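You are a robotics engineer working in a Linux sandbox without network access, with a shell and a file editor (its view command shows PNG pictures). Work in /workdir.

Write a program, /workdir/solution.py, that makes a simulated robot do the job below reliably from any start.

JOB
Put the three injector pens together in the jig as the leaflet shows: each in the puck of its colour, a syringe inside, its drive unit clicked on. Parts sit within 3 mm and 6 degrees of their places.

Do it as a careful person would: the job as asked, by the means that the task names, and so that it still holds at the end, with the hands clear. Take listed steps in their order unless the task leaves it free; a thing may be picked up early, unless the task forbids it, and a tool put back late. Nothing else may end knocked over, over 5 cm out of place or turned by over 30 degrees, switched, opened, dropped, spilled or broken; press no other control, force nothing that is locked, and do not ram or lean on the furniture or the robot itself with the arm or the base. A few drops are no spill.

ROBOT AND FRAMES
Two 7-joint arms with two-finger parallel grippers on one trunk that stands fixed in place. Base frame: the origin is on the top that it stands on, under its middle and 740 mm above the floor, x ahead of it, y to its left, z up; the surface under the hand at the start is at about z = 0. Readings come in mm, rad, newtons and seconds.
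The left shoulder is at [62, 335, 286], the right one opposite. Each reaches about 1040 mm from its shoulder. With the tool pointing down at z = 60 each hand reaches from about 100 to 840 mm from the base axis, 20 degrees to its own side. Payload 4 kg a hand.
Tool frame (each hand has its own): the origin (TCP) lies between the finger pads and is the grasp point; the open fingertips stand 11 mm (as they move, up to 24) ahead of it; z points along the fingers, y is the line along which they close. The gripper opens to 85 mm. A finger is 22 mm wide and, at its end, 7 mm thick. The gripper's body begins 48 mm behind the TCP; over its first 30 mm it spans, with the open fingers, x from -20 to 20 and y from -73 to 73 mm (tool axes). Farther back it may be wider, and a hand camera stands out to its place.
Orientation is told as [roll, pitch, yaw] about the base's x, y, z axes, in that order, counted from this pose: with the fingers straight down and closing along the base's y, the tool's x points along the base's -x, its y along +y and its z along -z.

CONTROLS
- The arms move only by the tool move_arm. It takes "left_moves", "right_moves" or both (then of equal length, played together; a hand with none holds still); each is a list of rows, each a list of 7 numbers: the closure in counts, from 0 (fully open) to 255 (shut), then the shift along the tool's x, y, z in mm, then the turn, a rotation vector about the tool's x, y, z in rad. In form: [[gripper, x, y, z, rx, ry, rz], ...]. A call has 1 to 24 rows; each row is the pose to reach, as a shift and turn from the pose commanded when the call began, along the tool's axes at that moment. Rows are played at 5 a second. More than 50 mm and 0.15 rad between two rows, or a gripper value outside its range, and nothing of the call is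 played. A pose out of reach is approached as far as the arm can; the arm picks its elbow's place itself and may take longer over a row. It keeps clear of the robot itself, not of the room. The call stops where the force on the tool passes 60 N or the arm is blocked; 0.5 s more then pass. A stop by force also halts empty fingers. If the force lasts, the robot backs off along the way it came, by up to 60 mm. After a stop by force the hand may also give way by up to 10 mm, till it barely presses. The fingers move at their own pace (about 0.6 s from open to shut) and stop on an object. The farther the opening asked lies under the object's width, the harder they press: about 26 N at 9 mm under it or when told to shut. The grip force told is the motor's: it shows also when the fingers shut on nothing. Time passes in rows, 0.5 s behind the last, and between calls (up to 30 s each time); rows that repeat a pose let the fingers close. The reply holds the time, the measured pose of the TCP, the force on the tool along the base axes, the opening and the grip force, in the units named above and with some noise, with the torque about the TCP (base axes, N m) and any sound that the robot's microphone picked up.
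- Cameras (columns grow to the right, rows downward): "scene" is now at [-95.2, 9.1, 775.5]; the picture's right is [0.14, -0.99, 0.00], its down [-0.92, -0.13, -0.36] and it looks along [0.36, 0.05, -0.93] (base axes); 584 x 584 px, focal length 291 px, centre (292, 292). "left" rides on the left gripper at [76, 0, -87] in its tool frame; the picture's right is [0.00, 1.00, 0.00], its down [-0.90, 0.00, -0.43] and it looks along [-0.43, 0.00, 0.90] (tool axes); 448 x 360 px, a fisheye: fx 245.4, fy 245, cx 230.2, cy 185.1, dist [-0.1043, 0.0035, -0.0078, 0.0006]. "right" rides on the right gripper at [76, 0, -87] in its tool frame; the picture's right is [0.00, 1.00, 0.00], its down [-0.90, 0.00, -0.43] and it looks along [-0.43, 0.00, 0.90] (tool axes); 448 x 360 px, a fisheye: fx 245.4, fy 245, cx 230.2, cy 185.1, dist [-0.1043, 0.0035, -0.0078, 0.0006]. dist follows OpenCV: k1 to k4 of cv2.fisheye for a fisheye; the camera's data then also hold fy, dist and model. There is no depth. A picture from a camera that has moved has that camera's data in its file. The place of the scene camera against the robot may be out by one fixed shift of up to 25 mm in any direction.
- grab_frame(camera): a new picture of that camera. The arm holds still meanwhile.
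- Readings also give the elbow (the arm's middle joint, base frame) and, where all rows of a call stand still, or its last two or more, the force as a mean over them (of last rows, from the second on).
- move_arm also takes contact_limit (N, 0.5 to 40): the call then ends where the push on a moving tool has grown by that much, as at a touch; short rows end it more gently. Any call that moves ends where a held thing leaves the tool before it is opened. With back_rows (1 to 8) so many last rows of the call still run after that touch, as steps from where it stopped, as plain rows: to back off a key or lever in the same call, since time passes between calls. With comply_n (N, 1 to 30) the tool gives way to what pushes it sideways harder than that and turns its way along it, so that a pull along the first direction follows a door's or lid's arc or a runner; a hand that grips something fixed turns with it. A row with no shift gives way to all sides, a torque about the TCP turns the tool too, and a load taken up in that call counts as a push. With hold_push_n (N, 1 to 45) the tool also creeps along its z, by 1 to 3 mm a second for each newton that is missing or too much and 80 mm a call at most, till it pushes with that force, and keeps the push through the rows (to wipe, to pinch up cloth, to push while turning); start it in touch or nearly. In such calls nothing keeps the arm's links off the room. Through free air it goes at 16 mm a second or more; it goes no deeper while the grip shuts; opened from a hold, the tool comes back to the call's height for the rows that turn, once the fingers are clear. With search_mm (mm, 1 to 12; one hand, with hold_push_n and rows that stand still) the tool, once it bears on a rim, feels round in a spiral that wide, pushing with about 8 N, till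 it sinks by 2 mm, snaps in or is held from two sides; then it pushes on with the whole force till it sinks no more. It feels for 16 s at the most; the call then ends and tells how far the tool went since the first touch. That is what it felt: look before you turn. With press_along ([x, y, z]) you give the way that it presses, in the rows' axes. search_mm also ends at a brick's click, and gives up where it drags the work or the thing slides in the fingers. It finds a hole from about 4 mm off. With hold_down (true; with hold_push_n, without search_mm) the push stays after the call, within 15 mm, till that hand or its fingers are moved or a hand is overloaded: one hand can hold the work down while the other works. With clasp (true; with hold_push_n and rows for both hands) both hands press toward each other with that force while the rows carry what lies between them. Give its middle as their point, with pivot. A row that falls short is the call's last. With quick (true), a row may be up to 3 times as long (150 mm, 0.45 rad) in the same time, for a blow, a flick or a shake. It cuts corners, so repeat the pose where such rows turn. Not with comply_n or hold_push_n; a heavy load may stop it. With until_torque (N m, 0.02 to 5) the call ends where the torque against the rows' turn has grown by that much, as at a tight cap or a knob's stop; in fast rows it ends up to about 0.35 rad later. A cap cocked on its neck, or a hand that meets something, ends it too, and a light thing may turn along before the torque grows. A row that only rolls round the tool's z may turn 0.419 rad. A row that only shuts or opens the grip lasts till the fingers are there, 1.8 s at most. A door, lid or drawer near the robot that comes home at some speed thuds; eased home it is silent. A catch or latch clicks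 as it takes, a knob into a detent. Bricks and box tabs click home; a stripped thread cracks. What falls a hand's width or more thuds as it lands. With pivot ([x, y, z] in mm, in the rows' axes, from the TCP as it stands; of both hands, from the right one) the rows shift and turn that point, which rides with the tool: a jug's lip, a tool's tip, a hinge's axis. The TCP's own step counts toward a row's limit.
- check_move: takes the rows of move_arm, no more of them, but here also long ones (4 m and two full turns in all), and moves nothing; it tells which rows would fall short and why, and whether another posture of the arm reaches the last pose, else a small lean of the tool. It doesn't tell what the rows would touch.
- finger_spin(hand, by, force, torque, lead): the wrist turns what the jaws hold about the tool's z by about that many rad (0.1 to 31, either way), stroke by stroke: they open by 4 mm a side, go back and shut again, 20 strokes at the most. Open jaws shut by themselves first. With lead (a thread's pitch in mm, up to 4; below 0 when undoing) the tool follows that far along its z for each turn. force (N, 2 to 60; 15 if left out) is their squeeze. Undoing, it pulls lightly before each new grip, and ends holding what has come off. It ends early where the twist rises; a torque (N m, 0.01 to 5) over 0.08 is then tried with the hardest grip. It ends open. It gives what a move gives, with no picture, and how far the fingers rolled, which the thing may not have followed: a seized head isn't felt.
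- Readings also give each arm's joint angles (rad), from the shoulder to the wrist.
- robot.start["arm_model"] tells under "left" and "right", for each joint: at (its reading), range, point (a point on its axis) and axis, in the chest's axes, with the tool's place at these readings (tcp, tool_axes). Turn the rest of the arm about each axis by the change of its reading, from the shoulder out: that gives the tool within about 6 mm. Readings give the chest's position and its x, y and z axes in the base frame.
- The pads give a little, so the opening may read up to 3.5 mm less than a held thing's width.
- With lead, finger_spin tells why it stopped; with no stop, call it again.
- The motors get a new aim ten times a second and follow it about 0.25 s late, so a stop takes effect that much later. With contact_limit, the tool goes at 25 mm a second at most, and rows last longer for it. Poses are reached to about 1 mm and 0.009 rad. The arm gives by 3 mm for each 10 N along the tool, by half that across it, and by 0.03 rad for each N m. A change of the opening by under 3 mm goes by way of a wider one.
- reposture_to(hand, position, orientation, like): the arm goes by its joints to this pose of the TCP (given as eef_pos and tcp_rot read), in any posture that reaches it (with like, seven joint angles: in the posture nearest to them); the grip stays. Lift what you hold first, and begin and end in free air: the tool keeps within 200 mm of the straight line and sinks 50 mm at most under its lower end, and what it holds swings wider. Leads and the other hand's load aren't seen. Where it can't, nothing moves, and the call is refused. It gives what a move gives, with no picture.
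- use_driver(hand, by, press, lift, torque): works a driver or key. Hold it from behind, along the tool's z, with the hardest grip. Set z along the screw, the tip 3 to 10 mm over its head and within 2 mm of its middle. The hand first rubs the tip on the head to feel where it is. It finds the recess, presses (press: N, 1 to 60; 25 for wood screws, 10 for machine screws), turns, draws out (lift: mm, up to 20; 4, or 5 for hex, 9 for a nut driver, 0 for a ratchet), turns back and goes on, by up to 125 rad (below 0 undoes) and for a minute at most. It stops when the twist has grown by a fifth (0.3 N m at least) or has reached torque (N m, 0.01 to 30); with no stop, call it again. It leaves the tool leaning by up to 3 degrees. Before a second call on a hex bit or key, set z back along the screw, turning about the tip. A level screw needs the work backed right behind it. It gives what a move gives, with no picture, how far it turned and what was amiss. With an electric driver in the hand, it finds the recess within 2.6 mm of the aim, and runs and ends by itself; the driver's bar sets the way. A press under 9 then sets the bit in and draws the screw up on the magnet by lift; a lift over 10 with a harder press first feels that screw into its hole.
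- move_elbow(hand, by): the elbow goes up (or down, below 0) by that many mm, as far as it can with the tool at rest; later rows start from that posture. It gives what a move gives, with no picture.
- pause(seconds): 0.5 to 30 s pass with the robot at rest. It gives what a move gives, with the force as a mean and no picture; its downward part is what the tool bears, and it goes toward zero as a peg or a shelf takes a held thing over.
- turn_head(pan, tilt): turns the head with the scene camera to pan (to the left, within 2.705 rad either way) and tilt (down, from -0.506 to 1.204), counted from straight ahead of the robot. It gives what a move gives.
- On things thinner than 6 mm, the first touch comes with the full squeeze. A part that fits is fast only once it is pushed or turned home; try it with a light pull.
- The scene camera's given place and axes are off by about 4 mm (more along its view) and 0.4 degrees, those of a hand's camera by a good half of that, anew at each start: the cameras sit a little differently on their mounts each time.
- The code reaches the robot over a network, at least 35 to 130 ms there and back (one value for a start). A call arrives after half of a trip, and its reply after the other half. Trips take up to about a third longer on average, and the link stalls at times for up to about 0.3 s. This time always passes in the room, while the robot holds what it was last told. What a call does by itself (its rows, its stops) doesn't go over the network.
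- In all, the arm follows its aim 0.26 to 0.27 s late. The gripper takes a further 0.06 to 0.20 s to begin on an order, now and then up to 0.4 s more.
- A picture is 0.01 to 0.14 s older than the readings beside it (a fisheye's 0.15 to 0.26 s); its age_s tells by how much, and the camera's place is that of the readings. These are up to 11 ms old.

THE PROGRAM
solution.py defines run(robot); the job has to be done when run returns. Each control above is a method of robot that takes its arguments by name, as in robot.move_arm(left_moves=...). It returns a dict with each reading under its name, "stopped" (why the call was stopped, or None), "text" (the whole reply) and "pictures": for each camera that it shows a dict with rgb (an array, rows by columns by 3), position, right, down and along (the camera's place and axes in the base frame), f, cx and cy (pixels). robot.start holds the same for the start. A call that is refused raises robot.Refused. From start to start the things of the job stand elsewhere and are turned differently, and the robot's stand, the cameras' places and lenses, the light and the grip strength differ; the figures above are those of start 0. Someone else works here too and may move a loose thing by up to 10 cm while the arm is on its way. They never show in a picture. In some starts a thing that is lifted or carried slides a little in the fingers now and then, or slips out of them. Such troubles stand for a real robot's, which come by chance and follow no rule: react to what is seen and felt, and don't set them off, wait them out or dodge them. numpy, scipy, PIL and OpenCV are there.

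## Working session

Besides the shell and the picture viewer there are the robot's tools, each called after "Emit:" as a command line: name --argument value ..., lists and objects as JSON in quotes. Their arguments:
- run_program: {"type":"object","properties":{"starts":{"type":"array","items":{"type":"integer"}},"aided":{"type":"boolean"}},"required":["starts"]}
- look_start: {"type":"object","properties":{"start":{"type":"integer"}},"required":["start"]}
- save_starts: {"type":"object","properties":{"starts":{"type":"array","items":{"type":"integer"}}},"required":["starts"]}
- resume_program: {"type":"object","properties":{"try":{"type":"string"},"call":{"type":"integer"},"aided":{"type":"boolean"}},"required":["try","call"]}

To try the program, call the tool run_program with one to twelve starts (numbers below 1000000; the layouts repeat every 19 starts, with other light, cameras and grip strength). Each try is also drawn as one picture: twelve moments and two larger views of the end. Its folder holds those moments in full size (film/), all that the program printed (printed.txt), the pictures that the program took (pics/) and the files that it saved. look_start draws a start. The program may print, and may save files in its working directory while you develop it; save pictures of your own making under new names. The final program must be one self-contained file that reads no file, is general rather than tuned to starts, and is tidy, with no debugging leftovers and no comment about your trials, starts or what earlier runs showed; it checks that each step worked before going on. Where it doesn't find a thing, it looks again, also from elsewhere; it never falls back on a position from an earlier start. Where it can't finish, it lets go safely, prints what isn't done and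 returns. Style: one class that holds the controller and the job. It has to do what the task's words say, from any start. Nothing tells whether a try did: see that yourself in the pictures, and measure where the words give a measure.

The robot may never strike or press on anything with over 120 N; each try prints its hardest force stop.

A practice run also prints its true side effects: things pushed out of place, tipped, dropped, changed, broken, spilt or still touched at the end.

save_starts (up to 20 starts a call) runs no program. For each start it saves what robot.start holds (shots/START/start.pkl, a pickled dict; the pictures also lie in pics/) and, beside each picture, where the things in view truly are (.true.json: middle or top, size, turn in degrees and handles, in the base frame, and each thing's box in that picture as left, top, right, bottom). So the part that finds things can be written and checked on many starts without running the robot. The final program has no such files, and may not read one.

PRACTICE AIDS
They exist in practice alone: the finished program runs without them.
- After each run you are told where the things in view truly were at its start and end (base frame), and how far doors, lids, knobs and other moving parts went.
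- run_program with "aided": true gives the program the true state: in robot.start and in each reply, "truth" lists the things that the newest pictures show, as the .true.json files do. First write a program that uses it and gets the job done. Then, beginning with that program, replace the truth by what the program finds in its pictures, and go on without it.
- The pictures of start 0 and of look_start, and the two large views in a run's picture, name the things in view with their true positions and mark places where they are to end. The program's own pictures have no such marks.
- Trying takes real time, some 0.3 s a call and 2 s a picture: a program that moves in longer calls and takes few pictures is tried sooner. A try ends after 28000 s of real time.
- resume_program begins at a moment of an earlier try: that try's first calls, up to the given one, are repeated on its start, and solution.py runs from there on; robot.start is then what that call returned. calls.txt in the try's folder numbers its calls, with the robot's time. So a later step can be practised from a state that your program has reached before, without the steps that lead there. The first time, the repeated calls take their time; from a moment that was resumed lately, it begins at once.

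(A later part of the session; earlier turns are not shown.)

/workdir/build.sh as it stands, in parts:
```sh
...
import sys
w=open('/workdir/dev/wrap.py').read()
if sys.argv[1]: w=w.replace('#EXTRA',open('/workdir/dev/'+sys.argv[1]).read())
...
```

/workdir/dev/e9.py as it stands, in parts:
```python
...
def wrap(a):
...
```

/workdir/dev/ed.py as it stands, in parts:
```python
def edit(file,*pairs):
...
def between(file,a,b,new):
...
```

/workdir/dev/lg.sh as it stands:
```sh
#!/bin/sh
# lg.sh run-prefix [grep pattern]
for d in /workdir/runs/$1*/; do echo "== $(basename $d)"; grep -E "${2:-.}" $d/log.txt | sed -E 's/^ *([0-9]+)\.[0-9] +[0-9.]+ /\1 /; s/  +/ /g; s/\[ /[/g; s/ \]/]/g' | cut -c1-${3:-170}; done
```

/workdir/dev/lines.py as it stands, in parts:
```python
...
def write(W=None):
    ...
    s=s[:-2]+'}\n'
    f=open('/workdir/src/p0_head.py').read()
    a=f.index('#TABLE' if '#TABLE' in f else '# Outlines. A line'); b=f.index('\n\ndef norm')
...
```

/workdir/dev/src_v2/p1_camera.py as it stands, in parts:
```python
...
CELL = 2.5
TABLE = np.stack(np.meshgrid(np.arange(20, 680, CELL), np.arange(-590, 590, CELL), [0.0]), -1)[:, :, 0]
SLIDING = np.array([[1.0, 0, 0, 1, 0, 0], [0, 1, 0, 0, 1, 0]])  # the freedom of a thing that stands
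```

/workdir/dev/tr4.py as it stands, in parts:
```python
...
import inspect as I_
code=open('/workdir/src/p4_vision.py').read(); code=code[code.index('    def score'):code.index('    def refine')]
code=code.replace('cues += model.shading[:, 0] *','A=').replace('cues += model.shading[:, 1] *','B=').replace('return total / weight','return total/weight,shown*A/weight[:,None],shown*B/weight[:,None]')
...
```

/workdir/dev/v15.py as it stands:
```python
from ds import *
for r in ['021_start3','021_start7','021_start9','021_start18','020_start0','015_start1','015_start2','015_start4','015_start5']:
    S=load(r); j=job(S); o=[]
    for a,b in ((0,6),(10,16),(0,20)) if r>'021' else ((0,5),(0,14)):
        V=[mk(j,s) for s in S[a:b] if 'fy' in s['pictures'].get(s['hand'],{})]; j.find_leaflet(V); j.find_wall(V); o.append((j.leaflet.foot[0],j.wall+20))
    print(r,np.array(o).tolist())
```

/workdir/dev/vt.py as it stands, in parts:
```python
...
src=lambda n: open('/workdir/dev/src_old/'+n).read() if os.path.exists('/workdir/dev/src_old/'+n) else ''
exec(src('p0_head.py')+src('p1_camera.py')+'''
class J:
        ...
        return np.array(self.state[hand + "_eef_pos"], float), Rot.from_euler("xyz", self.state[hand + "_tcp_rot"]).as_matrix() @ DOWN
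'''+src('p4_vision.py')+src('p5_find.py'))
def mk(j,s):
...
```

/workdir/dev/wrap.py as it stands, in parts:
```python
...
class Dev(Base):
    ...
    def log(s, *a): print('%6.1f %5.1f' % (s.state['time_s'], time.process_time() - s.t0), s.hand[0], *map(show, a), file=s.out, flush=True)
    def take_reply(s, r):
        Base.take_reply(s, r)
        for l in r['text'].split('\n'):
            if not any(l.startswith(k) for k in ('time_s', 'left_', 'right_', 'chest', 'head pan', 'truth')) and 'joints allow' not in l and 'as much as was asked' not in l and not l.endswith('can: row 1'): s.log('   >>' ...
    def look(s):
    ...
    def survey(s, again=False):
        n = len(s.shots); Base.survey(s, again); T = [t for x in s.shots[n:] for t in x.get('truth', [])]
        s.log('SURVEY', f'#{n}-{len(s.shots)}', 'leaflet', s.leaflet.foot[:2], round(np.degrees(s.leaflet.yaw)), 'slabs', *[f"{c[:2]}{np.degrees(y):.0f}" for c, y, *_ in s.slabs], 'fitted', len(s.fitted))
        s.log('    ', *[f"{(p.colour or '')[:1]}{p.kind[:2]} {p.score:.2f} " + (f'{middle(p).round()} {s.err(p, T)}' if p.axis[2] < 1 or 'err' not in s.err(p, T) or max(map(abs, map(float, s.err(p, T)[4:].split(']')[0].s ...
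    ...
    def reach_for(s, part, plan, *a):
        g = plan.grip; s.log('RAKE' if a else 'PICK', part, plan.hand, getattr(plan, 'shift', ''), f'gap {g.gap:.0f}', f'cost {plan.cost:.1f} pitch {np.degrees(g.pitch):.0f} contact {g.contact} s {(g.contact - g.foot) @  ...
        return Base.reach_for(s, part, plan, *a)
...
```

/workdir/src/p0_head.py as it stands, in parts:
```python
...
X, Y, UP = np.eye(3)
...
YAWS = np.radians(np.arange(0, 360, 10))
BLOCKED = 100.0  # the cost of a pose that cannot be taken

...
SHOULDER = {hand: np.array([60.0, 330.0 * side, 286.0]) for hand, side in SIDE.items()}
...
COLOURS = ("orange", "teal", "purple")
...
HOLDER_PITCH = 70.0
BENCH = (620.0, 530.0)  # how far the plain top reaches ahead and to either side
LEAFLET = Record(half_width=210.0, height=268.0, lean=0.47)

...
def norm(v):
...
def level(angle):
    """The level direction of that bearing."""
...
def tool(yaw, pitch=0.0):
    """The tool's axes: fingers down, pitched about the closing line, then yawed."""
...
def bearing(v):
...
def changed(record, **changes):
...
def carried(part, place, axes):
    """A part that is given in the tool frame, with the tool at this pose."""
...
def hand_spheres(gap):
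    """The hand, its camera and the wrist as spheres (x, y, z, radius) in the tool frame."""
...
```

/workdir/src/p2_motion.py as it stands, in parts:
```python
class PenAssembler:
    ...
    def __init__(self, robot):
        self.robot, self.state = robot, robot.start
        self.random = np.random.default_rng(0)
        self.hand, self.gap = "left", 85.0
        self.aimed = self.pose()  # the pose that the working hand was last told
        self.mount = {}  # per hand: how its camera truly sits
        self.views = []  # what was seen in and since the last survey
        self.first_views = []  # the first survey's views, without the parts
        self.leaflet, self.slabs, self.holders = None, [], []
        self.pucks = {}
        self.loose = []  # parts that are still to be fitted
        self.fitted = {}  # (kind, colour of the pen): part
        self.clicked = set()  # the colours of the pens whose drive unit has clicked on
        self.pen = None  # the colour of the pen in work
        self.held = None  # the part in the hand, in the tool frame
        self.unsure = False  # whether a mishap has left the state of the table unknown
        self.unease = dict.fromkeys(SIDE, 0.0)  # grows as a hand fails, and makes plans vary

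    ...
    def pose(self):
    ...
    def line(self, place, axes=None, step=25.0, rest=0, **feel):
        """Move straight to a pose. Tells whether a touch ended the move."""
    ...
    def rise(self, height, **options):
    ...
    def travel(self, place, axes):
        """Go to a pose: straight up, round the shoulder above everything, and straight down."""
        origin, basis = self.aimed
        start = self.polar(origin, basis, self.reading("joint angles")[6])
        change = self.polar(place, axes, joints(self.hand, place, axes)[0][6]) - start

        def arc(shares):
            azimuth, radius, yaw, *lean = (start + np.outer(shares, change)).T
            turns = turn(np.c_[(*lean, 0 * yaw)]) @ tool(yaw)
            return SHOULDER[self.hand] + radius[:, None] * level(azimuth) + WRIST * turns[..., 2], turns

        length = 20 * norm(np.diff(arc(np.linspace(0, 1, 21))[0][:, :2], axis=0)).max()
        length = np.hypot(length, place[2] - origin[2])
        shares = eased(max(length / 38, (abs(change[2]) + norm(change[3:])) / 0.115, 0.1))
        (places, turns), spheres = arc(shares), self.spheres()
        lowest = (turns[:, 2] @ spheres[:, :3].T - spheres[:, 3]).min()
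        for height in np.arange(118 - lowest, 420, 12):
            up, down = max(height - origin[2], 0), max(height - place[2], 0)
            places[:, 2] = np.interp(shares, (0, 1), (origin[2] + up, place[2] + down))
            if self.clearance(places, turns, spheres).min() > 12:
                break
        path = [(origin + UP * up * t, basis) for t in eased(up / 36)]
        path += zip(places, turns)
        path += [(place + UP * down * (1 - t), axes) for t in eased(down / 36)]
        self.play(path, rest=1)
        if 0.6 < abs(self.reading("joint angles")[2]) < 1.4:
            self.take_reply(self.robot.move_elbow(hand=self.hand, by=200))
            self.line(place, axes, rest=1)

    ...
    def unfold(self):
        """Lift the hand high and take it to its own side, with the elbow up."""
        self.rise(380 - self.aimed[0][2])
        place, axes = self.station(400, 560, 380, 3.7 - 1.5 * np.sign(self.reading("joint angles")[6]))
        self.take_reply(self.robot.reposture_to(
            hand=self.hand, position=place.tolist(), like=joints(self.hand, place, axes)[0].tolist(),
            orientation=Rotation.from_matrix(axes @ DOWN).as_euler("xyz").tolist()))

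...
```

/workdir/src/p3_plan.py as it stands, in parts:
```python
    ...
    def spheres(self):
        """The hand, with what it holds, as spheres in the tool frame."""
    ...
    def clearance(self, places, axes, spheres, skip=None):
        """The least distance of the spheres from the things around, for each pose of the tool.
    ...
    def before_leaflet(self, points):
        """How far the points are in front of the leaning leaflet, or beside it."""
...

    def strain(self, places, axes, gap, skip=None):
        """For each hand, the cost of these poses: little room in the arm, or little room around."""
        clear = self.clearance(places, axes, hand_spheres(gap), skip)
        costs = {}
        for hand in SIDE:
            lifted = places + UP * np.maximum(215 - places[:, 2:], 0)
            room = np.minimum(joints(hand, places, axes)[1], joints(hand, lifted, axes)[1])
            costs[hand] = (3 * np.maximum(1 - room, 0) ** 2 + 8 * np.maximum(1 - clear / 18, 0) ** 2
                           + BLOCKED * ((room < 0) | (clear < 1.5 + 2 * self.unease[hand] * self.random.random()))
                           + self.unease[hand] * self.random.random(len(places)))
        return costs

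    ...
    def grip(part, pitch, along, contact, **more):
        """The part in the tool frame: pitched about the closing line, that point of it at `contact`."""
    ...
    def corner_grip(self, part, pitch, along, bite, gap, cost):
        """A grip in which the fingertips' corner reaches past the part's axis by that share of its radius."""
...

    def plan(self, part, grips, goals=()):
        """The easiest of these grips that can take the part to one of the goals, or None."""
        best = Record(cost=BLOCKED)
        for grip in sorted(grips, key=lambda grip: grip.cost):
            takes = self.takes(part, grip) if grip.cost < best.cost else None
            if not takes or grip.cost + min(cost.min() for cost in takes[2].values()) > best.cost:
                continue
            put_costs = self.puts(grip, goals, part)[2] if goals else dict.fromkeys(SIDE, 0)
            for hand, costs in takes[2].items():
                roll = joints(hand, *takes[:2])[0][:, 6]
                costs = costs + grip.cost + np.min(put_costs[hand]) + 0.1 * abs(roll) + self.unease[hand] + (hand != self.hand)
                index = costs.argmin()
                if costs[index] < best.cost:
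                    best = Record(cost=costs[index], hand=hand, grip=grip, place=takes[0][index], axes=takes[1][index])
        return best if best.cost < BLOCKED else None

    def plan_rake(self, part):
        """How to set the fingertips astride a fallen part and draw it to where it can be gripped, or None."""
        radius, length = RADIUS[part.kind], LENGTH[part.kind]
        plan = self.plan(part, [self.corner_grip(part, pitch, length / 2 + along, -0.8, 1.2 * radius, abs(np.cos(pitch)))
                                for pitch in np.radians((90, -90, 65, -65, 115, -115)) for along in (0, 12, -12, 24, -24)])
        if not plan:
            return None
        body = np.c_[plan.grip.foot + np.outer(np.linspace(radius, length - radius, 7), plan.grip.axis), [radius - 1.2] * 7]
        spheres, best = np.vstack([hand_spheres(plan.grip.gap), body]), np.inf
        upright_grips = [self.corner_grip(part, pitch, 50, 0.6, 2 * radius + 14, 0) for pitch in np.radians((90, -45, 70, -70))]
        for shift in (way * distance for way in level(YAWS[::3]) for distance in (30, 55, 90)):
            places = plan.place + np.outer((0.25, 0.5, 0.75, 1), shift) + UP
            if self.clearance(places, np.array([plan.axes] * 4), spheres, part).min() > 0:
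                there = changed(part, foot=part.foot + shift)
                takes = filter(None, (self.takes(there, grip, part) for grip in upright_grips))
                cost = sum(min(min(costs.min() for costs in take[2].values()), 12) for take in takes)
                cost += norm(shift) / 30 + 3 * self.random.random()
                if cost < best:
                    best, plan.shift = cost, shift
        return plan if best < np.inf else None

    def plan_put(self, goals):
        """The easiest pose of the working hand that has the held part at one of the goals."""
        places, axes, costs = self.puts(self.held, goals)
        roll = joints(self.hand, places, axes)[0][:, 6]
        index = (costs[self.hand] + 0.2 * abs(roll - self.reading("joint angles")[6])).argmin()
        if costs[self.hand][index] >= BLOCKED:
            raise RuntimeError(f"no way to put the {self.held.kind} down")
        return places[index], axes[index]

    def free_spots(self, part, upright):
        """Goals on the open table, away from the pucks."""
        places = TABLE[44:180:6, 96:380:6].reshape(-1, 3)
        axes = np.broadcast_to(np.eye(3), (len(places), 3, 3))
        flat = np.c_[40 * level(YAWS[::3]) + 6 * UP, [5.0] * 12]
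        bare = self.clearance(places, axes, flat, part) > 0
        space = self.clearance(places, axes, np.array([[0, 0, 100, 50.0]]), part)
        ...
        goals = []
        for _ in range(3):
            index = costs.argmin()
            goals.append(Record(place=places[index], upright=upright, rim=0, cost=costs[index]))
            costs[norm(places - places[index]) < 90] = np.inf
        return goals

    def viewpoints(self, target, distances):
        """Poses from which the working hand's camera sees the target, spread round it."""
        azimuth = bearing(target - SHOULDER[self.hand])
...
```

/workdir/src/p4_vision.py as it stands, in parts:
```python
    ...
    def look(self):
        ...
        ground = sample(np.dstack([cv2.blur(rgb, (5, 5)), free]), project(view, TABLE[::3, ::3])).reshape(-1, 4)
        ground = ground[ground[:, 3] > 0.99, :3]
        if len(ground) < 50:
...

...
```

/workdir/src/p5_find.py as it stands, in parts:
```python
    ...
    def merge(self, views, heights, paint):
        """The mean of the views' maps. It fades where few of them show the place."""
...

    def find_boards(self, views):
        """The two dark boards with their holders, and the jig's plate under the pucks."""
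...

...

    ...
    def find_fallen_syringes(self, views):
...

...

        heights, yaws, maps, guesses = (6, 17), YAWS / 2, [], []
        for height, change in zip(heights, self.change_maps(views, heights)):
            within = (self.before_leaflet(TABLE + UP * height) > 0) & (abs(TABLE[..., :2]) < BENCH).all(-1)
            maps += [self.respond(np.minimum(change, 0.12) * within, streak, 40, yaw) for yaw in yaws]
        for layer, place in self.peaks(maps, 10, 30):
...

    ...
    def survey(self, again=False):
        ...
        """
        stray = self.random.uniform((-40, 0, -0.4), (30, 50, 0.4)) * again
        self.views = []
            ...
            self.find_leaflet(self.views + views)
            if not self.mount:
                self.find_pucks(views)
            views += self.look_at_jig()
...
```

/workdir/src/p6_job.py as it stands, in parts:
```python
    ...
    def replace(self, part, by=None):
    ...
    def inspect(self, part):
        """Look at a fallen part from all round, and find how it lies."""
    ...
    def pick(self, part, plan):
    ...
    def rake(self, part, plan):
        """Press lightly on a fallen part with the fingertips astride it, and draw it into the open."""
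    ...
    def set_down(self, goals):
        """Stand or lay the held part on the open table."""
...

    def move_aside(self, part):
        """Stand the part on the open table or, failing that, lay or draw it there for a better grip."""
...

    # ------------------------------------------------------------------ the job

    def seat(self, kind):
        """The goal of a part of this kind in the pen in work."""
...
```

```bash
cd /workdir && python - <<'P'
import sys; sys.path.insert(0,'dev')
from ed import *
edit('p1_camera.py',('np.arange(20, 680, CELL)','np.arange(20, 780, CELL)'))
edit('p0_head.py',
('BENCH = (620.0, 530.0)  # how far the plain top reaches ahead and to either side\n','MAT = 580.0  # how far the plain mat reaches to either side of the jig\n'))
edit('p2_motion.py',('''        self.leaflet, self.slabs''','''        self.wall = 560.0  # how far ahead the arms may go; cautious until the wall is found
        self.leaflet, self.slabs'''),
('norm(change[3:])) / 0.115','1.4 * norm(change[3:])) / 0.115'),
('''        lowest = (turns''','''        beyond = self.overreach(places, turns, spheres)
        places[:, 0] -= np.maximum(beyond - max(beyond[0], beyond[-1], 0), 0)
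        lowest = (turns'''),
('round the shoulder above everything, and','round the shoulder above everything and short of the wall, and'),
('''        """Lift the hand high and take it to its own side, with the elbow up."""
        self.rise(380 - self.aimed[0][2])
''','''        """Lift the hand high, draw it in, and take it to its own side with the elbow up."""
        self.rise(380 - self.aimed[0][2])
        self.line((SHOULDER[self.hand] + 350 * level(bearing(self.aimed[0] - SHOULDER[self.hand]))) * (1, 1, 0) + 380 * UP, step=30)
'''))
edit('p3_plan.py',('''    def strain(self''','''    def overreach(self, places, axes, spheres):
        """How much too close to the wall the spheres come, for each pose of the tool."""
        return (places[:, :1] + axes[:, 0] @ spheres[:, :3].T + spheres[:, 3]).max(1) - self.wall

    def strain(self'''),
('''        clear = self.clearance(places, axes, hand_spheres(gap), skip)
''','''        spheres = hand_spheres(gap)
        clear = np.minimum(self.clearance(places, axes, spheres, skip), -self.overreach(places, axes, spheres))
'''),
('TABLE[44:180:6, 96:380:6]','TABLE[76:400:6, 56:180:6]'),
('''    def plan(self, part, grips, goals=()):
        """The easiest of these grips that can take the part to one of the goals, or None."""
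        best = Record(cost=BLOCKED)''','''    def plan(self, part, grips, goals=(), limit=BLOCKED):
        """The easiest of these grips that can take the part to one of the goals, or None if all cost too much."""
        best = Record(cost=limit)'''),
('return best if best.cost < BLOCKED else None','return best if best.cost < limit else None'))
edit('p4_vision.py',('''ground = ground[ground[:, 3] > 0.99, :3]''','''ground = ground[(ground[:, 3] > 0.99) & (TABLE[::3, ::3, 0].ravel() < self.wall), :3]'''))
edit('p5_find.py',('''    def find_boards(self''','''    def find_wall(self, views):
        """The wall stands behind the leaflet, where the blue mat ends."""
        blue = self.merge(views, [0], lambda tone: tone[..., 1] - tone[..., 2] < 0.1)[0, ..., 0].sum(0)
        ahead = TABLE[0, 3:-3, 0]
        self.wall = ahead[((blue[:-6] - blue[6:]) * (ahead > self.leaflet.foot[0] + 120)).argmax()] - 20

    def find_boards(self'''),
('''            within = (self.before_leaflet(TABLE + UP * height) > 0) & (abs(TABLE[..., :2]) < BENCH).all(-1)
''','''            within = on_mat & (self.before_leaflet(TABLE + UP * height) > 0)
'''),
('''        for height, change in zip(heights, self.change_maps''','''        on_mat = (TABLE[..., 0] < self.wall) & (abs(TABLE[..., 1] - self.slabs[0][0][1]) < MAT)
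        for height, change in zip(heights, self.change_maps'''),
('''            if not self.mount:
''','''            self.find_wall(self.views + views)
            if not self.mount:
'''),
('uniform((-40, 0, -0.4), (30, 50, 0.4))','uniform((-50, 0, -0.4), (0, 50, 0.4))'))
P
cd dev; python v15.py
```

```text
021_start3 [[485.0, 695.0], [485.0, 692.5], [485.0, 692.5]]
021_start7 [[532.5, 742.5], [530.0, 740.0], [532.5, 740.0]]
021_start9 [[480.0, 695.0], [480.0, 695.0], [482.5, 692.5]]
021_start18 [[427.5, 642.5], [430.0, 647.5], [430.0, 642.5]]
020_start0 [[432.5, 647.5], [435.0, 647.5]]
015_start1 [[535.0, 742.5], [532.5, 742.5]]
015_start2 [[480.0, 690.0], [480.0, 695.0]]
015_start4 [[390.0, 695.0], [390.0, 695.0]]
015_start5 [[390.0, 595.0], [387.5, 595.0]]
```

```bash
cd /workdir && python - <<'P'
import sys; sys.path.insert(0,'dev')
from ed import *
edit('p0_head.py',('BLOCKED = 100.0  # the cost of a pose that cannot be taken','EASY, BLOCKED = 10.0, 100.0  # costs: the most of an easy move, and the least of one that cannot be made'))
between('p3_plan.py','        spheres, best = np.vstack([hand_spheres(plan.grip.gap), body])','    def plan_put','''        spheres = np.vstack([hand_spheres(plan.grip.gap), body])
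        grips = [self.corner_grip(part, pitch, 50, 0.6, 2 * radius + 14, 0) for pitch in np.radians((90, -45, 70, -70))]

        def passable(shift):
            places = plan.place + np.outer((0.25, 0.5, 0.75, 1), shift) + UP
            return self.clearance(places, np.array([plan.axes] * 4), spheres, part).min() > 0

        def trouble(shift):
            takes = filter(None, (self.takes(changed(part, foot=part.foot + shift), grip, part) for grip in grips))
            return sum(min(12, *map(np.min, take[2].values())) for take in takes) + norm(shift) / 60 + 2 * self.random.random()

        shifts = list(filter(passable, (way * distance for way in level(YAWS[::3]) for distance in (30, 55, 90))))
        if not shifts:
            return None
        plan.shift = min(shifts, key=trouble)
        plan.gain = trouble(0 * UP) - trouble(plan.shift)
        return plan

''')
between('p6_job.py','    def move_aside','    # ------------------------------------------------------------------ the job','''    def advance(self, part, seat=None, choosy=False):
        """Pick the part up for its seat, or else stand it in the open, lay it there or draw it there.

        Gives the part as it then rests, or None once it is held. If choosy, easy moves come before all others.
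        """
        if part.axis[2] < 1:
            part = self.inspect(part)
        lies, grips = part.axis[2] < 0.95, self.grips(part)
        options = [[seat]] if seat and not (lies and part.kind == "drive") else []
        options += [self.free_spots(part, upright) for upright in (True, False) if not (upright and part.kind == "syringe")]
        for limit in (EASY + 2 * max(self.unease.values()), BLOCKED)[not (choosy and lies):]:
            for goals in options:
                plan = self.plan(part, grips, goals, limit)
                if plan:
                    self.pick(part, plan)
                    return None if goals[0] is seat else self.set_down(goals)
            plan = self.plan_rake(part) if lies else None
            if plan and (plan.gain > 2 or limit == BLOCKED):
                return self.rake(part, plan)
        raise RuntimeError(f"no way to grip the {part.kind}")

''')
edit('p6_job.py',('''        for _ in range(3):
            if part.axis[2] < 1:
                part = self.inspect(part)
            plan = self.plan(part, self.grips(part), [self.seat(kind)]) if kind != "drive" or part.axis[2] > 0.95 else None
            if plan:
                return self.pick(part, plan)
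            part = self.move_aside(part)
''','''        for move in range(6):
            part = self.advance(part, self.seat(kind), choosy=move < 3)
            if not part:
                return
'''),('''                for _ in range(3):
                    part = self.move_aside(part if part.axis[2] == 1 else self.inspect(part))
''','''                for move in range(5):
                    part = self.advance(part, choosy=move < 2)
'''))
w=open('dev/wrap.py').read()
w=w.replace("and 'joints allow' not in l","and 'stops so far' not in l and 'joints allow' not in l").replace("np.arccos(-plan.axes[2,2])","np.arccos(min(1,-plan.axes[2,2]))").replace("'slabs', *[f","'wall', s.wall, 'slabs', *[f")
open('dev/wrap.py','w').write(w)
P
cat > dev/x_drop.py <<'P'
KINDS = KINDS_
_play = Dev.play
def play(s, poses, rest=0, **feel):
    poses = list(poses)
    if not hasattr(s, 'drops'):
        s.rng = np.random.default_rng(int(abs(s.robot.start['left_eef_pos'][1]) * 10) + SEED_)
        s.drops = {k: s.rng.integers(3) for k in KINDS}
    names = [f.name for f in traceback.extract_stack()]
    if s.held and s.pen and 'view_of_rim' in names and 'travel' in names and len(poses) > 6 and s.drops.get(s.held.kind) == COLOURS.index(s.pen):
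        del s.drops[s.held.kind]
        n = int(s.rng.uniform(0.1, 0.95) * len(poses)) + 1
        _play(s, poses[:n])
        s.log('DROP', carried(s.held, *s.pose())); s.gap = 40; s.held = None
        try: _play(s, poses[n:n + 4] or poses[-1:], rest=2)
        except RuntimeError: pass
        raise RuntimeError('dropped on purpose')
    return _play(s, poses, rest, **feel)
Dev.play = play
P
cat > dev/mk.sh <<'P'
#!/bin/sh
# mk.sh "kinds" seed
cd /workdir; sed "s/KINDS_/$1/; s/SEED_/$2/" dev/x_drop.py > dev/x_tmp.py; ./build.sh dev x_tmp.py
P
chmod +x dev/mk.sh; dev/mk.sh "('shell','syringe','drive')" 1
```

```text
1432 /tmp/final.py
```

Emit:
run_program --starts '[13,5,2,8,11,14]' --aided true

```text
start 13: the program ran to its end; ended at 1296 s after 600 calls; force stops 0; side effects: none; picture: runs/022_start13/film.png
truly, at the start (base frame, mm): orange pen shell middle [177.0, 122.0, 57.0], turned 82.0 degrees; filled pen syringe middle [257.0, 181.0, 52.0], turned 82.0 degrees; teal pen shell middle [108.0, 132.0, 57.0], turned 82.0 degrees; filled pen syringe middle [187.0, 191.0, 52.0], turned 82.0 degrees; purple pen shell middle [247.0, 111.0, 57.0], turned 82.0 degrees; filled pen syringe middle [118.0, 201.0, 52.0], turned 82.0 degrees; orange drive unit middle [372.0, -392.0, 37.0], turned 21.0 degrees; teal drive unit middle [289.0, -7.0, 37.0], turned -155.0 degrees; purple drive unit middle [167.0, -192.0, 37.0], turned 54.0 degrees; leaflet middle [470.0, -87.0, 133.0], turned -90.0 degrees; drive unit board middle [250.0, -330.0, 12.0], turned -90.0 degrees
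truly, at the end (base frame, mm): orange pen shell middle [220.0, -15.0, 55.0], turned 60.0 degrees; filled pen syringe middle [260.0, 184.0, 52.0], turned 82.0 degrees; teal pen shell middle [220.0, -100.0, 55.0], turned 81.0 degrees; filled pen syringe middle [190.0, 194.0, 52.0], turned 83.0 degrees; purple pen shell middle [323.0, -220.0, 45.0], turned 137.0 degrees; filled pen syringe middle [220.0, 336.0, 6.0], turned -148.0 degrees; orange drive unit middle [372.0, -392.0, 37.0], turned 21.0 degrees; teal drive unit middle [289.0, -7.0, 37.0], turned -155.0 degrees; purple drive unit middle [448.0, 229.0, 37.0], turned 114.0 degrees; test vial middle [320.0, 703.0, 39.0], turned 90.0 degrees; test vial middle [255.0, 703.0, 39.0], turned 90.0 degrees; test vial middle [320.0, 765.0, 39.0], turned 90.0 degrees; test vial middle [255.0, 765.0, 39.0], turned 90.0 degrees; test vial middle [190.0, 703.0, 39.0], turned 90.0 degrees; test vial middle [190.0, 765.0, 39.0], turned 90.0 degrees; drive unit board middle [250.0, -330.0, 12.0], turned -90.0 degrees
Mishap: dropped on purpose
Mishap: the shell does not go in
Mishap: no way to put the shell down
Mishap: no way to put the shell down
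Mishap: no way to put the shell down
Mishap: no way to put the shell down
Mishap: no way to put the shell down
Mishap: no way to put the shell down
Mishap: no way to put the shell down
Mishap: no way to put the shell down
Mishap: no way to put the shell down
Mishap: no way to put the shell down
Mishap: no way to put the shell down
Mishap: no way to put the shell down
Mishap: dropped on purpose
Mishap: stopped in row 2 (right hand): the arm was blocked (forearm on something outside); the commanded pose is now the measured one
Mishap: the arm fell short of its aim
Mishap: the arm fell short of its aim
Not fitted: purple shell, orange syringe, teal syringe, purple syringe, orange drive, teal drive, purple drive

start 5: the program ran to its end; ended at 2717 s after 1164 calls; force stops 0; side effects: none; picture: runs/022_start5/film.png
truly, at the start (base frame, mm): orange pen shell middle [237.0, 208.0, 57.0], turned 97.0 degrees; filled pen syringe middle [299.0, 285.0, 52.0], turned 97.0 degrees; teal pen shell middle [168.0, 200.0, 57.0], turned 97.0 degrees; filled pen syringe middle [229.0, 277.0, 52.0], turned 97.0 degrees; purple pen shell middle [307.0, 216.0, 57.0], turned 97.0 degrees; filled pen syringe middle [159.0, 269.0, 52.0], turned 97.0 degrees; orange drive unit middle [303.0, -180.0, 49.0], turned -132.0 degrees; teal drive unit middle [307.0, -96.0, 37.0], turned -50.0 degrees; purple drive unit middle [350.0, -4.0, 37.0], turned -180.0 degrees; leaflet middle [484.0, 0.0, 133.0], turned -90.0 degrees; drive unit board middle [219.0, -196.0, 12.0], turned -90.0 degrees; shell board middle [233.0, 243.0, 24.0], turned -83.0 degrees
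truly, at the end (base frame, mm): orange pen shell middle [220.0, 85.0, 55.0], turned 86.0 degrees; filled pen syringe middle [298.0, 286.0, 52.0], turned 97.0 degrees; teal pen shell middle [220.0, 0.0, 55.0], turned 94.0 degrees; filled pen syringe middle [229.0, 278.0, 52.0], turned 97.0 degrees; purple pen shell middle [220.0, -85.0, 55.0], turned 114.0 degrees; filled pen syringe middle [201.0, -53.0, 16.0], turned -95.0 degrees; orange drive unit middle [303.0, -180.0, 49.0], turned -132.0 degrees; teal drive unit middle [307.0, -96.0, 37.0], turned -50.0 degrees; purple drive unit middle [350.0, -4.0, 37.0], turned -180.0 degrees; spacer sleeve middle [210.0, -795.0, 35.0], turned 90.0 degrees; test vial middle [190.0, 803.0, 39.0], turned 90.0 degrees; test vial middle [255.0, 865.0, 39.0], turned 90.0 degrees; spacer sleeve middle [155.0, -795.0, 35.0], turned 90.0 degrees; spacer sleeve middle [210.0, -855.0, 35.0], turned 90.0 degrees; test vial middle [190.0, 865.0, 39.0], turned 90.0 degrees; spacer sleeve middle [155.0, -855.0, 35.0], turned 90.0 degrees
Mishap: dropped on purpose
Mishap: dropped on purpose
Mishap: the syringe is not seen in its place
Mishap: the arm fell short of its aim
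Mishap: the arm fell short of its aim
Mishap: the arm fell short of its aim
Mishap: the arm fell short of its aim
Mishap: the arm fell short of its aim
Mishap: the arm fell short of its aim
Mishap: the arm fell short of its aim
Mishap: the arm fell short of its aim
Mishap: the arm fell short of its aim
Mishap: no way to put the syringe down
Mishap: the arm fell short of its aim
Mishap: the arm fell short of its aim
Mishap: the arm fell short of its aim
Mishap: the syringe is not seen in its place
Mishap: no way to grip the syringe
Mishap: no way to grip the syringe
Not fitted: orange syringe, teal syringe, purple syringe, orange drive, teal drive, purple drive

start 2: the program ran to its end; ended at 1042 s after 491 calls; force stops 0; side effects: none; picture: runs/022_start2/film.png
truly, at the start (base frame, mm): orange pen shell middle [307.0, 147.0, 57.0], turned 59.0 degrees; filled pen syringe middle [403.0, 172.0, 52.0], turned 59.0 degrees; teal pen shell middle [246.0, 183.0, 57.0], turned 59.0 degrees; filled pen syringe middle [342.0, 208.0, 52.0], turned 59.0 degrees; purple pen shell middle [367.0, 112.0, 57.0], turned 59.0 degrees; filled pen syringe middle [282.0, 243.0, 52.0], turned 59.0 degrees; orange drive unit middle [228.0, -122.0, 37.0], turned 8.0 degrees; teal drive unit middle [405.0, -147.0, 37.0], turned -5.0 degrees; purple drive unit middle [388.0, -232.0, 37.0], turned -154.0 degrees; leaflet middle [575.0, -108.0, 133.0], turned -89.0 degrees; shell board middle [324.0, 177.0, 24.0], turned -121.0 degrees; drive unit board middle [350.0, -330.0, 12.0], turned -90.0 degrees
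truly, at the end (base frame, mm): orange pen shell middle [320.0, -15.0, 55.0], turned 40.0 degrees; teal pen shell middle [320.0, -100.0, 55.0], turned 30.0 degrees; purple pen shell middle [320.0, -185.0, 55.0], turned 37.0 degrees; orange drive unit middle [320.0, -15.0, 125.0], turned -150.0 degrees; teal drive unit middle [320.0, -100.0, 125.0], turned -9.0 degrees; purple drive unit middle [320.0, -185.0, 125.0], turned -159.0 degrees; test vial middle [420.0, 703.0, 39.0], turned 90.0 degrees; drive unit board middle [350.0, -330.0, 12.0], turned -90.0 degrees; spacer sleeve middle [310.0, -895.0, 35.0], turned 90.0 degrees; spacer sleeve middle [255.0, -895.0, 35.0], turned 90.0 degrees
Mishap: dropped on purpose
Mishap: dropped on purpose
Mishap: dropped on purpose
All three pens are assembled.

start 8: the program crashed; ended at 1745 s after 712 calls; force stops 0; side effects: none; picture: runs/022_start8/film.png
truly, at the start (base frame, mm): orange pen shell middle [303.0, 218.0, 57.0], turned 120.0 degrees; filled pen syringe middle [328.0, 314.0, 52.0], turned 120.0 degrees; teal pen shell middle [242.0, 183.0, 57.0], turned 120.0 degrees; filled pen syringe middle [268.0, 279.0, 52.0], turned 120.0 degrees; purple pen shell middle [363.0, 253.0, 57.0], turned 120.0 degrees; filled pen syringe middle [207.0, 244.0, 52.0], turned 120.0 degrees; orange drive unit middle [265.0, -216.0, 37.0], turned 52.0 degrees; teal drive unit middle [402.0, 54.0, 37.0], turned 76.0 degrees; purple drive unit middle [323.0, -254.0, 10.0], turned -8.0 degrees; leaflet middle [529.0, -50.0, 133.0], turned -90.0 degrees; shell board middle [285.0, 248.0, 24.0], turned -60.0 degrees; drive unit board middle [288.0, -327.0, 12.0], turned -98.0 degrees
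truly, at the end (base frame, mm): orange pen shell middle [270.0, 35.0, 55.0], turned -11.0 degrees; filled pen syringe middle [328.0, 314.0, 52.0], turned 120.0 degrees; teal pen shell middle [270.0, -50.0, 55.0], turned 120.0 degrees; filled pen syringe middle [268.0, 279.0, 52.0], turned 120.0 degrees; purple pen shell middle [270.0, -135.0, 55.0], turned 82.0 degrees; filled pen syringe middle [170.0, 305.0, 12.0], turned -147.0 degrees; orange drive unit middle [265.0, -216.0, 37.0], turned 52.0 degrees; teal drive unit middle [402.0, 54.0, 37.0], turned 76.0 degrees; purple drive unit middle [368.0, -208.0, 37.0], turned -150.0 degrees; spacer sleeve middle [260.0, -845.0, 35.0], turned 90.0 degrees; drive unit board middle [288.0, -327.0, 12.0], turned -98.0 degrees; spacer sleeve middle [205.0, -845.0, 35.0], turned 90.0 degrees; spacer sleeve middle [260.0, -905.0, 35.0], turned 90.0 degrees; spacer sleeve middle [205.0, -905.0, 35.0], turned 90.0 degrees
Mishap: dropped on purpose
Mishap: dropped on purpose
Mishap: the arm fell short of its aim
Mishap: the arm fell short of its aim
Mishap: the arm fell short of its aim
Mishap: the arm fell short of its aim
Mishap: the arm fell short of its aim
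Mishap: the arm fell short of its aim
  return _methods._mean(a, axis=axis, dtype=dtype,
  ret = ret.dtype.type(ret / rcount)
Traceback (most recent call last):
  File "solution.py", line 1525, in run
    try: j.assemble()
         ~~~~~~~~~~^^
  File "solution.py", line 1420, in assemble
    if not self.persist(self.fit, kind):
           ~~~~~~~~~~~~^^^^^^^^^^^^^^^^
  File "solution.py", line 1498, in persist
    return Base.persist(s, step2, *a, **k)
           ~~~~~~~~~~~~^^^^^^^^^^^^^^^^^^^
  File "solution.py", line 1380, in persist
    step(*arguments)
    ~~~~^^^^^^^^^^^^
  File "solution.py", line 1496, in step2
    try: return step(*a)
                ~~~~^^^^
  File "solution.py", line 1334, in fit
    self.fetch(kind)
    ~~~~~~~~~~^^^^^^
  File "solution.py", line 1323, in fetch
    part = self.advance(part, self.seat(kind), choosy=move < 3)
  File "solution.py", line 1190, in advance
    part = self.inspect(part)
  File "solution.py", line 1480, in inspect
    r = Base.inspect(s, part); s.log('inspect', f'#{len(s.shots)-1}', part, r, s.err(r)); return r
  File "solution.py", line 1109, in inspect
    fits = [self.fit_freely(guess, self.views, 2.5) for guess in (part, reversed_part(part))]
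            ~~~~~~~~~~~~~~~^^^^^^^^^^^^^^^^^^^^^^^^
  File "solution.py", line 782, in fit_freely
    fitted.score += 0.25 * np.clip(self.banding(fitted, views) - 0.2, -0.3, 0.2)
                                   ~~~~~~~~~~~~^^^^^^^^^^^^^^^
  File "solution.py", line 765, in banding
    return (seen[rubber].mean(0) - seen[~rubber].mean(0)) @ (-1, 3, 3)
            ~~~~^^^^^^^^
IndexError: invalid index to scalar variable.

start 11: the program ran to its end; ended at 1492 s after 669 calls; force stops 0; side effects: none; picture: runs/022_start11/film.png
truly, at the start (base frame, mm): orange pen shell middle [255.0, 221.0, 57.0], turned 105.0 degrees; filled pen syringe middle [303.0, 307.0, 52.0], turned 105.0 degrees; teal pen shell middle [187.0, 203.0, 57.0], turned 105.0 degrees; filled pen syringe middle [236.0, 289.0, 52.0], turned 105.0 degrees; purple pen shell middle [322.0, 240.0, 57.0], turned 105.0 degrees; filled pen syringe middle [168.0, 270.0, 52.0], turned 105.0 degrees; orange drive unit middle [222.0, -11.0, 47.0], turned 100.0 degrees; teal drive unit middle [270.0, -348.0, 37.0], turned 10.0 degrees; purple drive unit middle [297.0, -80.0, 37.0], turned 162.0 degrees; leaflet middle [473.0, -78.0, 133.0], turned -89.0 degrees; drive unit board middle [250.0, -280.0, 12.0], turned -90.0 degrees; shell board middle [245.0, 255.0, 24.0], turned -75.0 degrees
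truly, at the end (base frame, mm): orange pen shell middle [220.0, 35.0, 55.0], turned 76.0 degrees; filled pen syringe middle [303.0, 307.0, 52.0], turned 106.0 degrees; teal pen shell middle [220.0, -50.0, 55.0], turned 75.0 degrees; filled pen syringe middle [429.0, 272.0, 6.0], turned 148.0 degrees; purple pen shell middle [220.0, -135.0, 55.0], turned -17.0 degrees; orange drive unit middle [309.0, 125.0, 37.0], turned 121.0 degrees; teal drive unit middle [270.0, -348.0, 37.0], turned 10.0 degrees; purple drive unit middle [297.0, -80.0, 37.0], turned 162.0 degrees; test vial middle [320.0, 753.0, 39.0], turned 90.0 degrees; test vial middle [255.0, 753.0, 39.0], turned 90.0 degrees; test vial middle [320.0, 815.0, 39.0], turned 90.0 degrees; test vial middle [190.0, 753.0, 39.0], turned 90.0 degrees; test vial middle [255.0, 815.0, 39.0], turned 90.0 degrees; test vial middle [190.0, 815.0, 39.0], turned 90.0 degrees; spacer sleeve middle [210.0, -845.0, 35.0], turned 90.0 degrees; spacer sleeve middle [155.0, -845.0, 35.0], turned 90.0 degrees
Mishap: dropped on purpose
Mishap: the shell does not go in
Mishap: no way to put the shell down
Mishap: no way to put the shell down
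Mishap: the arm fell short of its aim
Mishap: dropped on purpose
Mishap: the arm fell short of its aim
Mishap: the arm fell short of its aim
Mishap: the arm fell short of its aim
Mishap: the arm fell short of its aim
Mishap: the arm fell short of its aim
Mishap: the arm fell short of its aim
Mishap: the arm fell short of its aim
Mishap: the arm fell short of its aim
Mishap: the arm fell short of its aim
Mishap: no way to put the syringe down
Mishap: the arm fell short of its aim
Mishap: the arm fell short of its aim
Mishap: the arm fell short of its aim
Mishap: the arm fell short of its aim
Mishap: no way to put the syringe down
Mishap: the arm fell short of its aim
Mishap: no way to put the syringe down
Mishap: no way to put the syringe down
Mishap: the arm fell short of its aim
Mishap: no way to put the syringe down
Mishap: no way to put the syringe down
Not fitted: teal syringe, purple syringe, orange drive, teal drive, purple drive

start 14: the program ran to its end; ended at 2209 s after 1036 calls; force stops 0; side effects: none; picture: runs/022_start14/film.png
truly, at the start (base frame, mm): orange pen shell middle [336.0, 185.0, 57.0], turned 92.0 degrees; filled pen syringe middle [403.0, 257.0, 52.0], turned 92.0 degrees; teal pen shell middle [266.0, 183.0, 57.0], turned 92.0 degrees; filled pen syringe middle [333.0, 255.0, 52.0], turned 92.0 degrees; purple pen shell middle [406.0, 187.0, 57.0], turned 92.0 degrees; filled pen syringe middle [263.0, 253.0, 52.0], turned 92.0 degrees; orange drive unit middle [273.0, -185.0, 37.0], turned 106.0 degrees; teal drive unit middle [355.0, -362.0, 49.0], turned 4.0 degrees; purple drive unit middle [358.0, -211.0, 37.0], turned 5.0 degrees; leaflet middle [595.0, -120.0, 133.0], turned -91.0 degrees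; shell board middle [335.0, 220.0, 24.0], turned -88.0 degrees; drive unit board middle [322.0, -317.0, 12.0], turned -112.0 degrees
truly, at the end (base frame, mm): orange pen shell middle [161.0, 110.0, 45.0], turned -89.0 degrees; teal pen shell middle [370.0, -50.0, 55.0], turned 68.0 degrees; filled pen syringe middle [370.0, -135.0, 62.0], turned -14.0 degrees; purple pen shell middle [370.0, -135.0, 55.0], turned 47.0 degrees; filled pen syringe middle [370.0, -50.0, 62.0], turned 56.0 degrees; orange drive unit middle [273.0, -185.0, 37.0], turned 106.0 degrees; teal drive unit middle [370.0, -50.0, 125.0], turned 54.0 degrees; purple drive unit middle [370.0, -135.0, 125.0], turned 127.0 degrees; test vial middle [470.0, 753.0, 39.0], turned 90.0 degrees; test vial middle [470.0, 815.0, 39.0], turned 90.0 degrees; spacer sleeve middle [360.0, -845.0, 35.0], turned 90.0 degrees; spacer sleeve middle [305.0, -845.0, 35.0], turned 90.0 degrees; drive unit board middle [322.0, -317.0, 12.0], turned -112.0 degrees; spacer sleeve middle [360.0, -905.0, 35.0], turned 90.0 degrees; spacer sleeve middle [305.0, -905.0, 35.0], turned 90.0 degrees; spacer board middle [250.0, -875.0, 16.0], turned -90.0 degrees
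Mishap: dropped on purpose
Mishap: the arm fell short of its aim
Mishap: no way to put the shell down
Mishap: no way to put the shell down
Mishap: no way to put the shell down
Mishap: the arm fell short of its aim
Mishap: dropped on purpose
Mishap: the syringe is not seen in its place
Mishap: the syringe is not where it seemed to be
Mishap: the syringe is not seen in its place
Mishap: the syringe is not seen in its place
Mishap: dropped on purpose
Not fitted: orange shell, orange syringe, orange drive
```

```bash
cd /workdir; cat > dev/l2.sh <<'P'
#!/bin/sh
# l2.sh run from to [regex] [width]
/workdir/dev/lg.sh $1 "${4:-.}" 400 | awk -v a=$2 -v b=$3 '$1>=a && $1<=b' | sed -E "s/RuntimeError//; s/'travel', 'travel'/T/; s/'play', 'play'/P/; s/'//g; s/\.0\b//g; s/([0-9])\.( |\])/\1\2/g" | cut -c1-${5:-210}
P
chmod +x dev/l2.sh; dev/l2.sh 022_start11 150 760 'DROP|MISHAP|PICK|RAKE|inspect|held|put_|failed|stopped|reach|set_down|rake|measure'
```

```text
157 l measure #20 <odr [222.4 -13.3 47] s0.33> d [0.6 -1 0] err[0.4 -2.3 0] tilt 0/0
160 l measure #21 <odr [222.7 -13.3 47] s0.35> d [0.4 0 0] err[0.7 -2.3 0] tilt 0/0
169 l held #23 <odr [308.9 125.2 82.1] ax(0.00 -0.01 1.00) s0.28> dfoot [-0.3 0.6 0.5] daxis [0.4 0.2 -0.1] err[0.9 -1.8 0.1] tilt 0/0 gap 20.6 
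176 l set_down None -> <odr [309.4 123.5 37] s0.38>
176 l PICK <osh [254.2 221.3 57] s0.35> right gap 41 cost 1 pitch 0 contact [0 0 5] s 60 lean 0
196 r measure #25 <osh [254.1 219.6 57] s0.42> d [-0.1 -1.7 0] err[-0.9 -1.4 0] tilt 0/0
200 r measure #26 <osh [254 219.7 57] s0.42> d [-0.1 0.1 0] err[-1 -1.3 0] tilt 0/0
210 r held #28 <osh [214.1 25.9 123.1] ax(0.00 0.01 1.00) s0.46> dfoot [-0.2 0.4 1.4] daxis [0.2 -0.2 0] err[-0.9 -2.1 -1.9] tilt 1/1 gap 20.9 
210 r measure #28 <opu [219.6 34.5 22] s0.44> d [-0.4 1 0] 
234 r put_shell_in orange -> True foot [220.1 33.9 7.9]
238 r measure #29 <osh [219.4 34.7 55] s0.38> d [-0.5 1.1 0] err[-0.6 -0.3 0] tilt 0/0
238 r PICK <tsh [186.7 202.5 57] s0.36> right gap 41 cost 0.6 pitch 0 contact [0 0 5] s 60 lean 0
242 r measure #30 <tsh [186.5 201 57] s0.44> d [-0.2 -1.5 0] err[-0.5 -2 0] tilt 0/0
245 r measure #31 <tsh [186.7 200.8 57] s0.43> d [0.1 -0.1 0] err[-0.3 -2.2 0] tilt 0/0
255 r held #33 <tsh [214.4 -60.2 124] ax(0.01 0.02 1.00) s0.48> dfoot [-0.9 0.6 0.4] daxis [0.9 -0.1 0] err[-0.6 -1.2 0] tilt 1/1 gap 19.4 
255 r measure #33 <tpu [220.1 -50.7 22] s0.40> d [-0.1 0.5 0] 
281 r put_shell_in teal -> True foot [221.1 -50 9.3]
284 r measure #34 <tsh [219.6 -51.3 55] s0.42> d [-0.5 -0.1 0] err[-0.4 -1.3 0] tilt 0/0
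284 r PICK <psh [321.7 240 57] s0.41> right gap 41 cost 1 pitch -15 contact [0 0 5] s 60 lean 15
291 r measure #35 <psh [321 239.5 57] s0.45> d [-0.7 -0.5 0] err[-1 -0.5 0] tilt 0/0
295 r measure #36 <psh [321.4 239.5 57] s0.45> d [0.4 0 0] err[-0.6 -0.5 0] tilt 0/0
302 r DROP <psh [298.3 108.6 163.6] ax(-0.04 -0.00 1.00) s0.41>
304 r MISHAP fit (shell,) purple (dropped on purpose) [fit, line_up, view_of_rim, T, play]
410 r inspect #52 <psh [305.2 -7.5 9.9] ax(0.95 -0.30 -0.02) s0.43> <psh [305.3 -7.5 9.8] ax(0.95 -0.30 -0.02) s0.42> err[-0.7 -0.5 -0.2] tilt 91/90
410 r PICK <psh [305.3 -7.5 9.8] ax(0.95 -0.30 -0.02) s0.42> right gap 35 cost 6.9 pitch 110 contact [-4.4 0 16.5] s 50 lean 19
428 r measure #53 <psh [305.3 -7.4 9.8] ax(0.95 -0.30 -0.01) s0.42> d [-0.1 0 -0.5] err[-0.7 -0.4 -0.2] tilt 91/90
432 r measure #54 <psh [305.4 -7.4 9.5] ax(0.96 -0.30 -0.00) s0.42> d [0.1 -0 -0.9] err[-0.6 -0.4 -0.5] tilt 90/90
444 r held #56 <psh [444.6 258.9 55.3] ax(0.87 0.50 0.01) s0.49> dfoot [-0.6 0.3 0.5] daxis [0.2 0.2 -0.5] err[-0.4 -1.1 -1.7] tilt 89/89 gap 20.6 
451 r set_down purple -> <psh [445.3 259.5 9.3] ax(0.87 0.50 0.01)>
477 l inspect #59 <psh [445.3 259.5 9.3] ax(0.87 0.50 0.01)> <psh [447.5 256.8 9.3] ax(0.86 0.50 -0.05) s0.37> err[0.5 -1.2 -0.7] tilt 93/91
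477 l PICK <psh [447.5 256.8 9.3] ax(0.86 0.50 -0.05) s0.37> right gap 35 cost 5.4 pitch 110 contact [-4.4 0 16.5] s 50 lean 17
509 r measure #60 <psh [447.3 257 9.1] ax(0.86 0.51 -0.05) s0.38> d [-0.2 0.1 -0.6] err[0.3 -1 -0.9] tilt 93/91
514 r measure #61 <psh [447.3 257 9.1] ax(0.86 0.51 -0.03) s0.40> d [0 -0 -0.5] err[0.3 -1 -0.9] tilt 92/91
531 r held #63 <psh [400.8 258.7 55.7] ax(-0.17 0.99 -0.00) s0.39> dfoot [-1.4 -0.4 0.3] daxis [0 0.5 -0.1] err[0.8 -1.3 -2.3] tilt 90/88 gap 19.2 
538 r set_down purple -> <psh [400.5 258.2 9.5] ax(-0.16 0.99 0.01)>
568 l inspect #66 <psh [400.5 258.2 9.5] ax(-0.16 0.99 0.01)> <psh [402.5 258.6 9.2] ax(-0.18 0.98 -0.05) s0.35> err[0.5 -1.4 -0.8] tilt 93/90
568 l PICK <psh [402.5 258.6 9.2] ax(-0.18 0.98 -0.05) s0.35> left gap 35 cost 5.3 pitch 52 contact [5.1 0 16.8] s 36 lean 41
585 l measure #67 <psh [402.8 258.5 10] ax(-0.17 0.99 -0.02) s0.34> d [0.1 -0.2 -0.5] err[0.8 -1.5 0] tilt 91/90
590 l measure #68 <psh [402.8 258.5 10.6] ax(-0.17 0.99 0.01) s0.33> d [-0.1 -0 -0.9] err[0.8 -1.5 0.6] tilt 89/90
610 l held #70 <psh [164 -156.9 125.4] ax(0.02 -0.02 1.00) s0.40> dfoot [0.9 -0.2 -0.8] daxis [0.2 1.4 0.3] err[1 -0.9 -0.6] tilt 2/1 gap 19.4 
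610 l measure #70 <ppu [216.9 -148.8 22] s0.02> d [-3.3 -12.6 0] 
614 l held #72 <psh [163.8 -158.1 123.9] ax(-0.00 -0.00 1.00) s0.41> dfoot [-0.1 0.2 0] daxis [-0 -0.1 -0.1] err[-0.2 -1.1 -0.1] tilt 0/1 gap 19.4 
614 l measure #72 <ppu [218.1 -137.5 22] s0.00> d [-2.1 -1.2 0] 
618 l held #74 <psh [164.5 -157.6 124.6] ax(-0.01 0.01 1.00) s0.42> dfoot [-0.2 0.9 0.2] daxis [0 -0.7 0] err[0.5 -0.6 -0.4] tilt 1/1 gap 19.4 
618 l measure #74 <ppu [190.7 -104.6 22] s0.05> d [-29.4 31.6 0] 
622 l held #76 <psh [164.1 -157.7 123.9] ax(0.00 0.00 1.00) s0.42> dfoot [0.1 0.2 0.1] daxis [0 -0.2 0] err[1.1 -0.7 -1.1] tilt 0/0 gap 19.4 
622 l measure #76 <ppu [193.2 -112.5 22] s0.08> d [-26.9 23.8 0] 
627 l held #78 <psh [164 -157.5 123.2] ax(0.00 -0.00 1.00) s0.42> dfoot [-0.5 -0.1 0] daxis [0.1 0.1 0.2] err[1 -1.5 -0.8] tilt 0/0 gap 19.4 
627 l measure #78 <ppu [221 -161.8 22] s0.17> d [0.8 -25.6 0] 
629 l MISHAP fit (shell,) purple (the shell does not go in) [fit]
636 l >> left hand out of reach, approached as far as the arm can: row 14 (row 14: the arm would meet the other arm; short by 3 mm and 0 rad)
636 l play failed 35 from [148.1 -161.3 226.1] to [414.2 -392.8 111.8] at [238.3 -254.4 412.5] q [1.7 0.9 -0.1 1.2 0.8 1.7 -2.4] [1.7 0.8 0 0.7 0.9 1.8 -1.6] want [1.5 0.9 0 0.5 0.8 1.5 -1.2]
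644 l held #80 <psh [325.7 -189.1 91.2] ax(-0.00 -0.00 1.00) s0.40> dfoot [0.5 -0.1 0.3] daxis [-0.2 0.1 -0.2] err[0.7 -1.1 -0.8] tilt 0/0 gap 19.4 
652 l set_down purple -> <psh [325.3 -189.1 45] s0.36>
```

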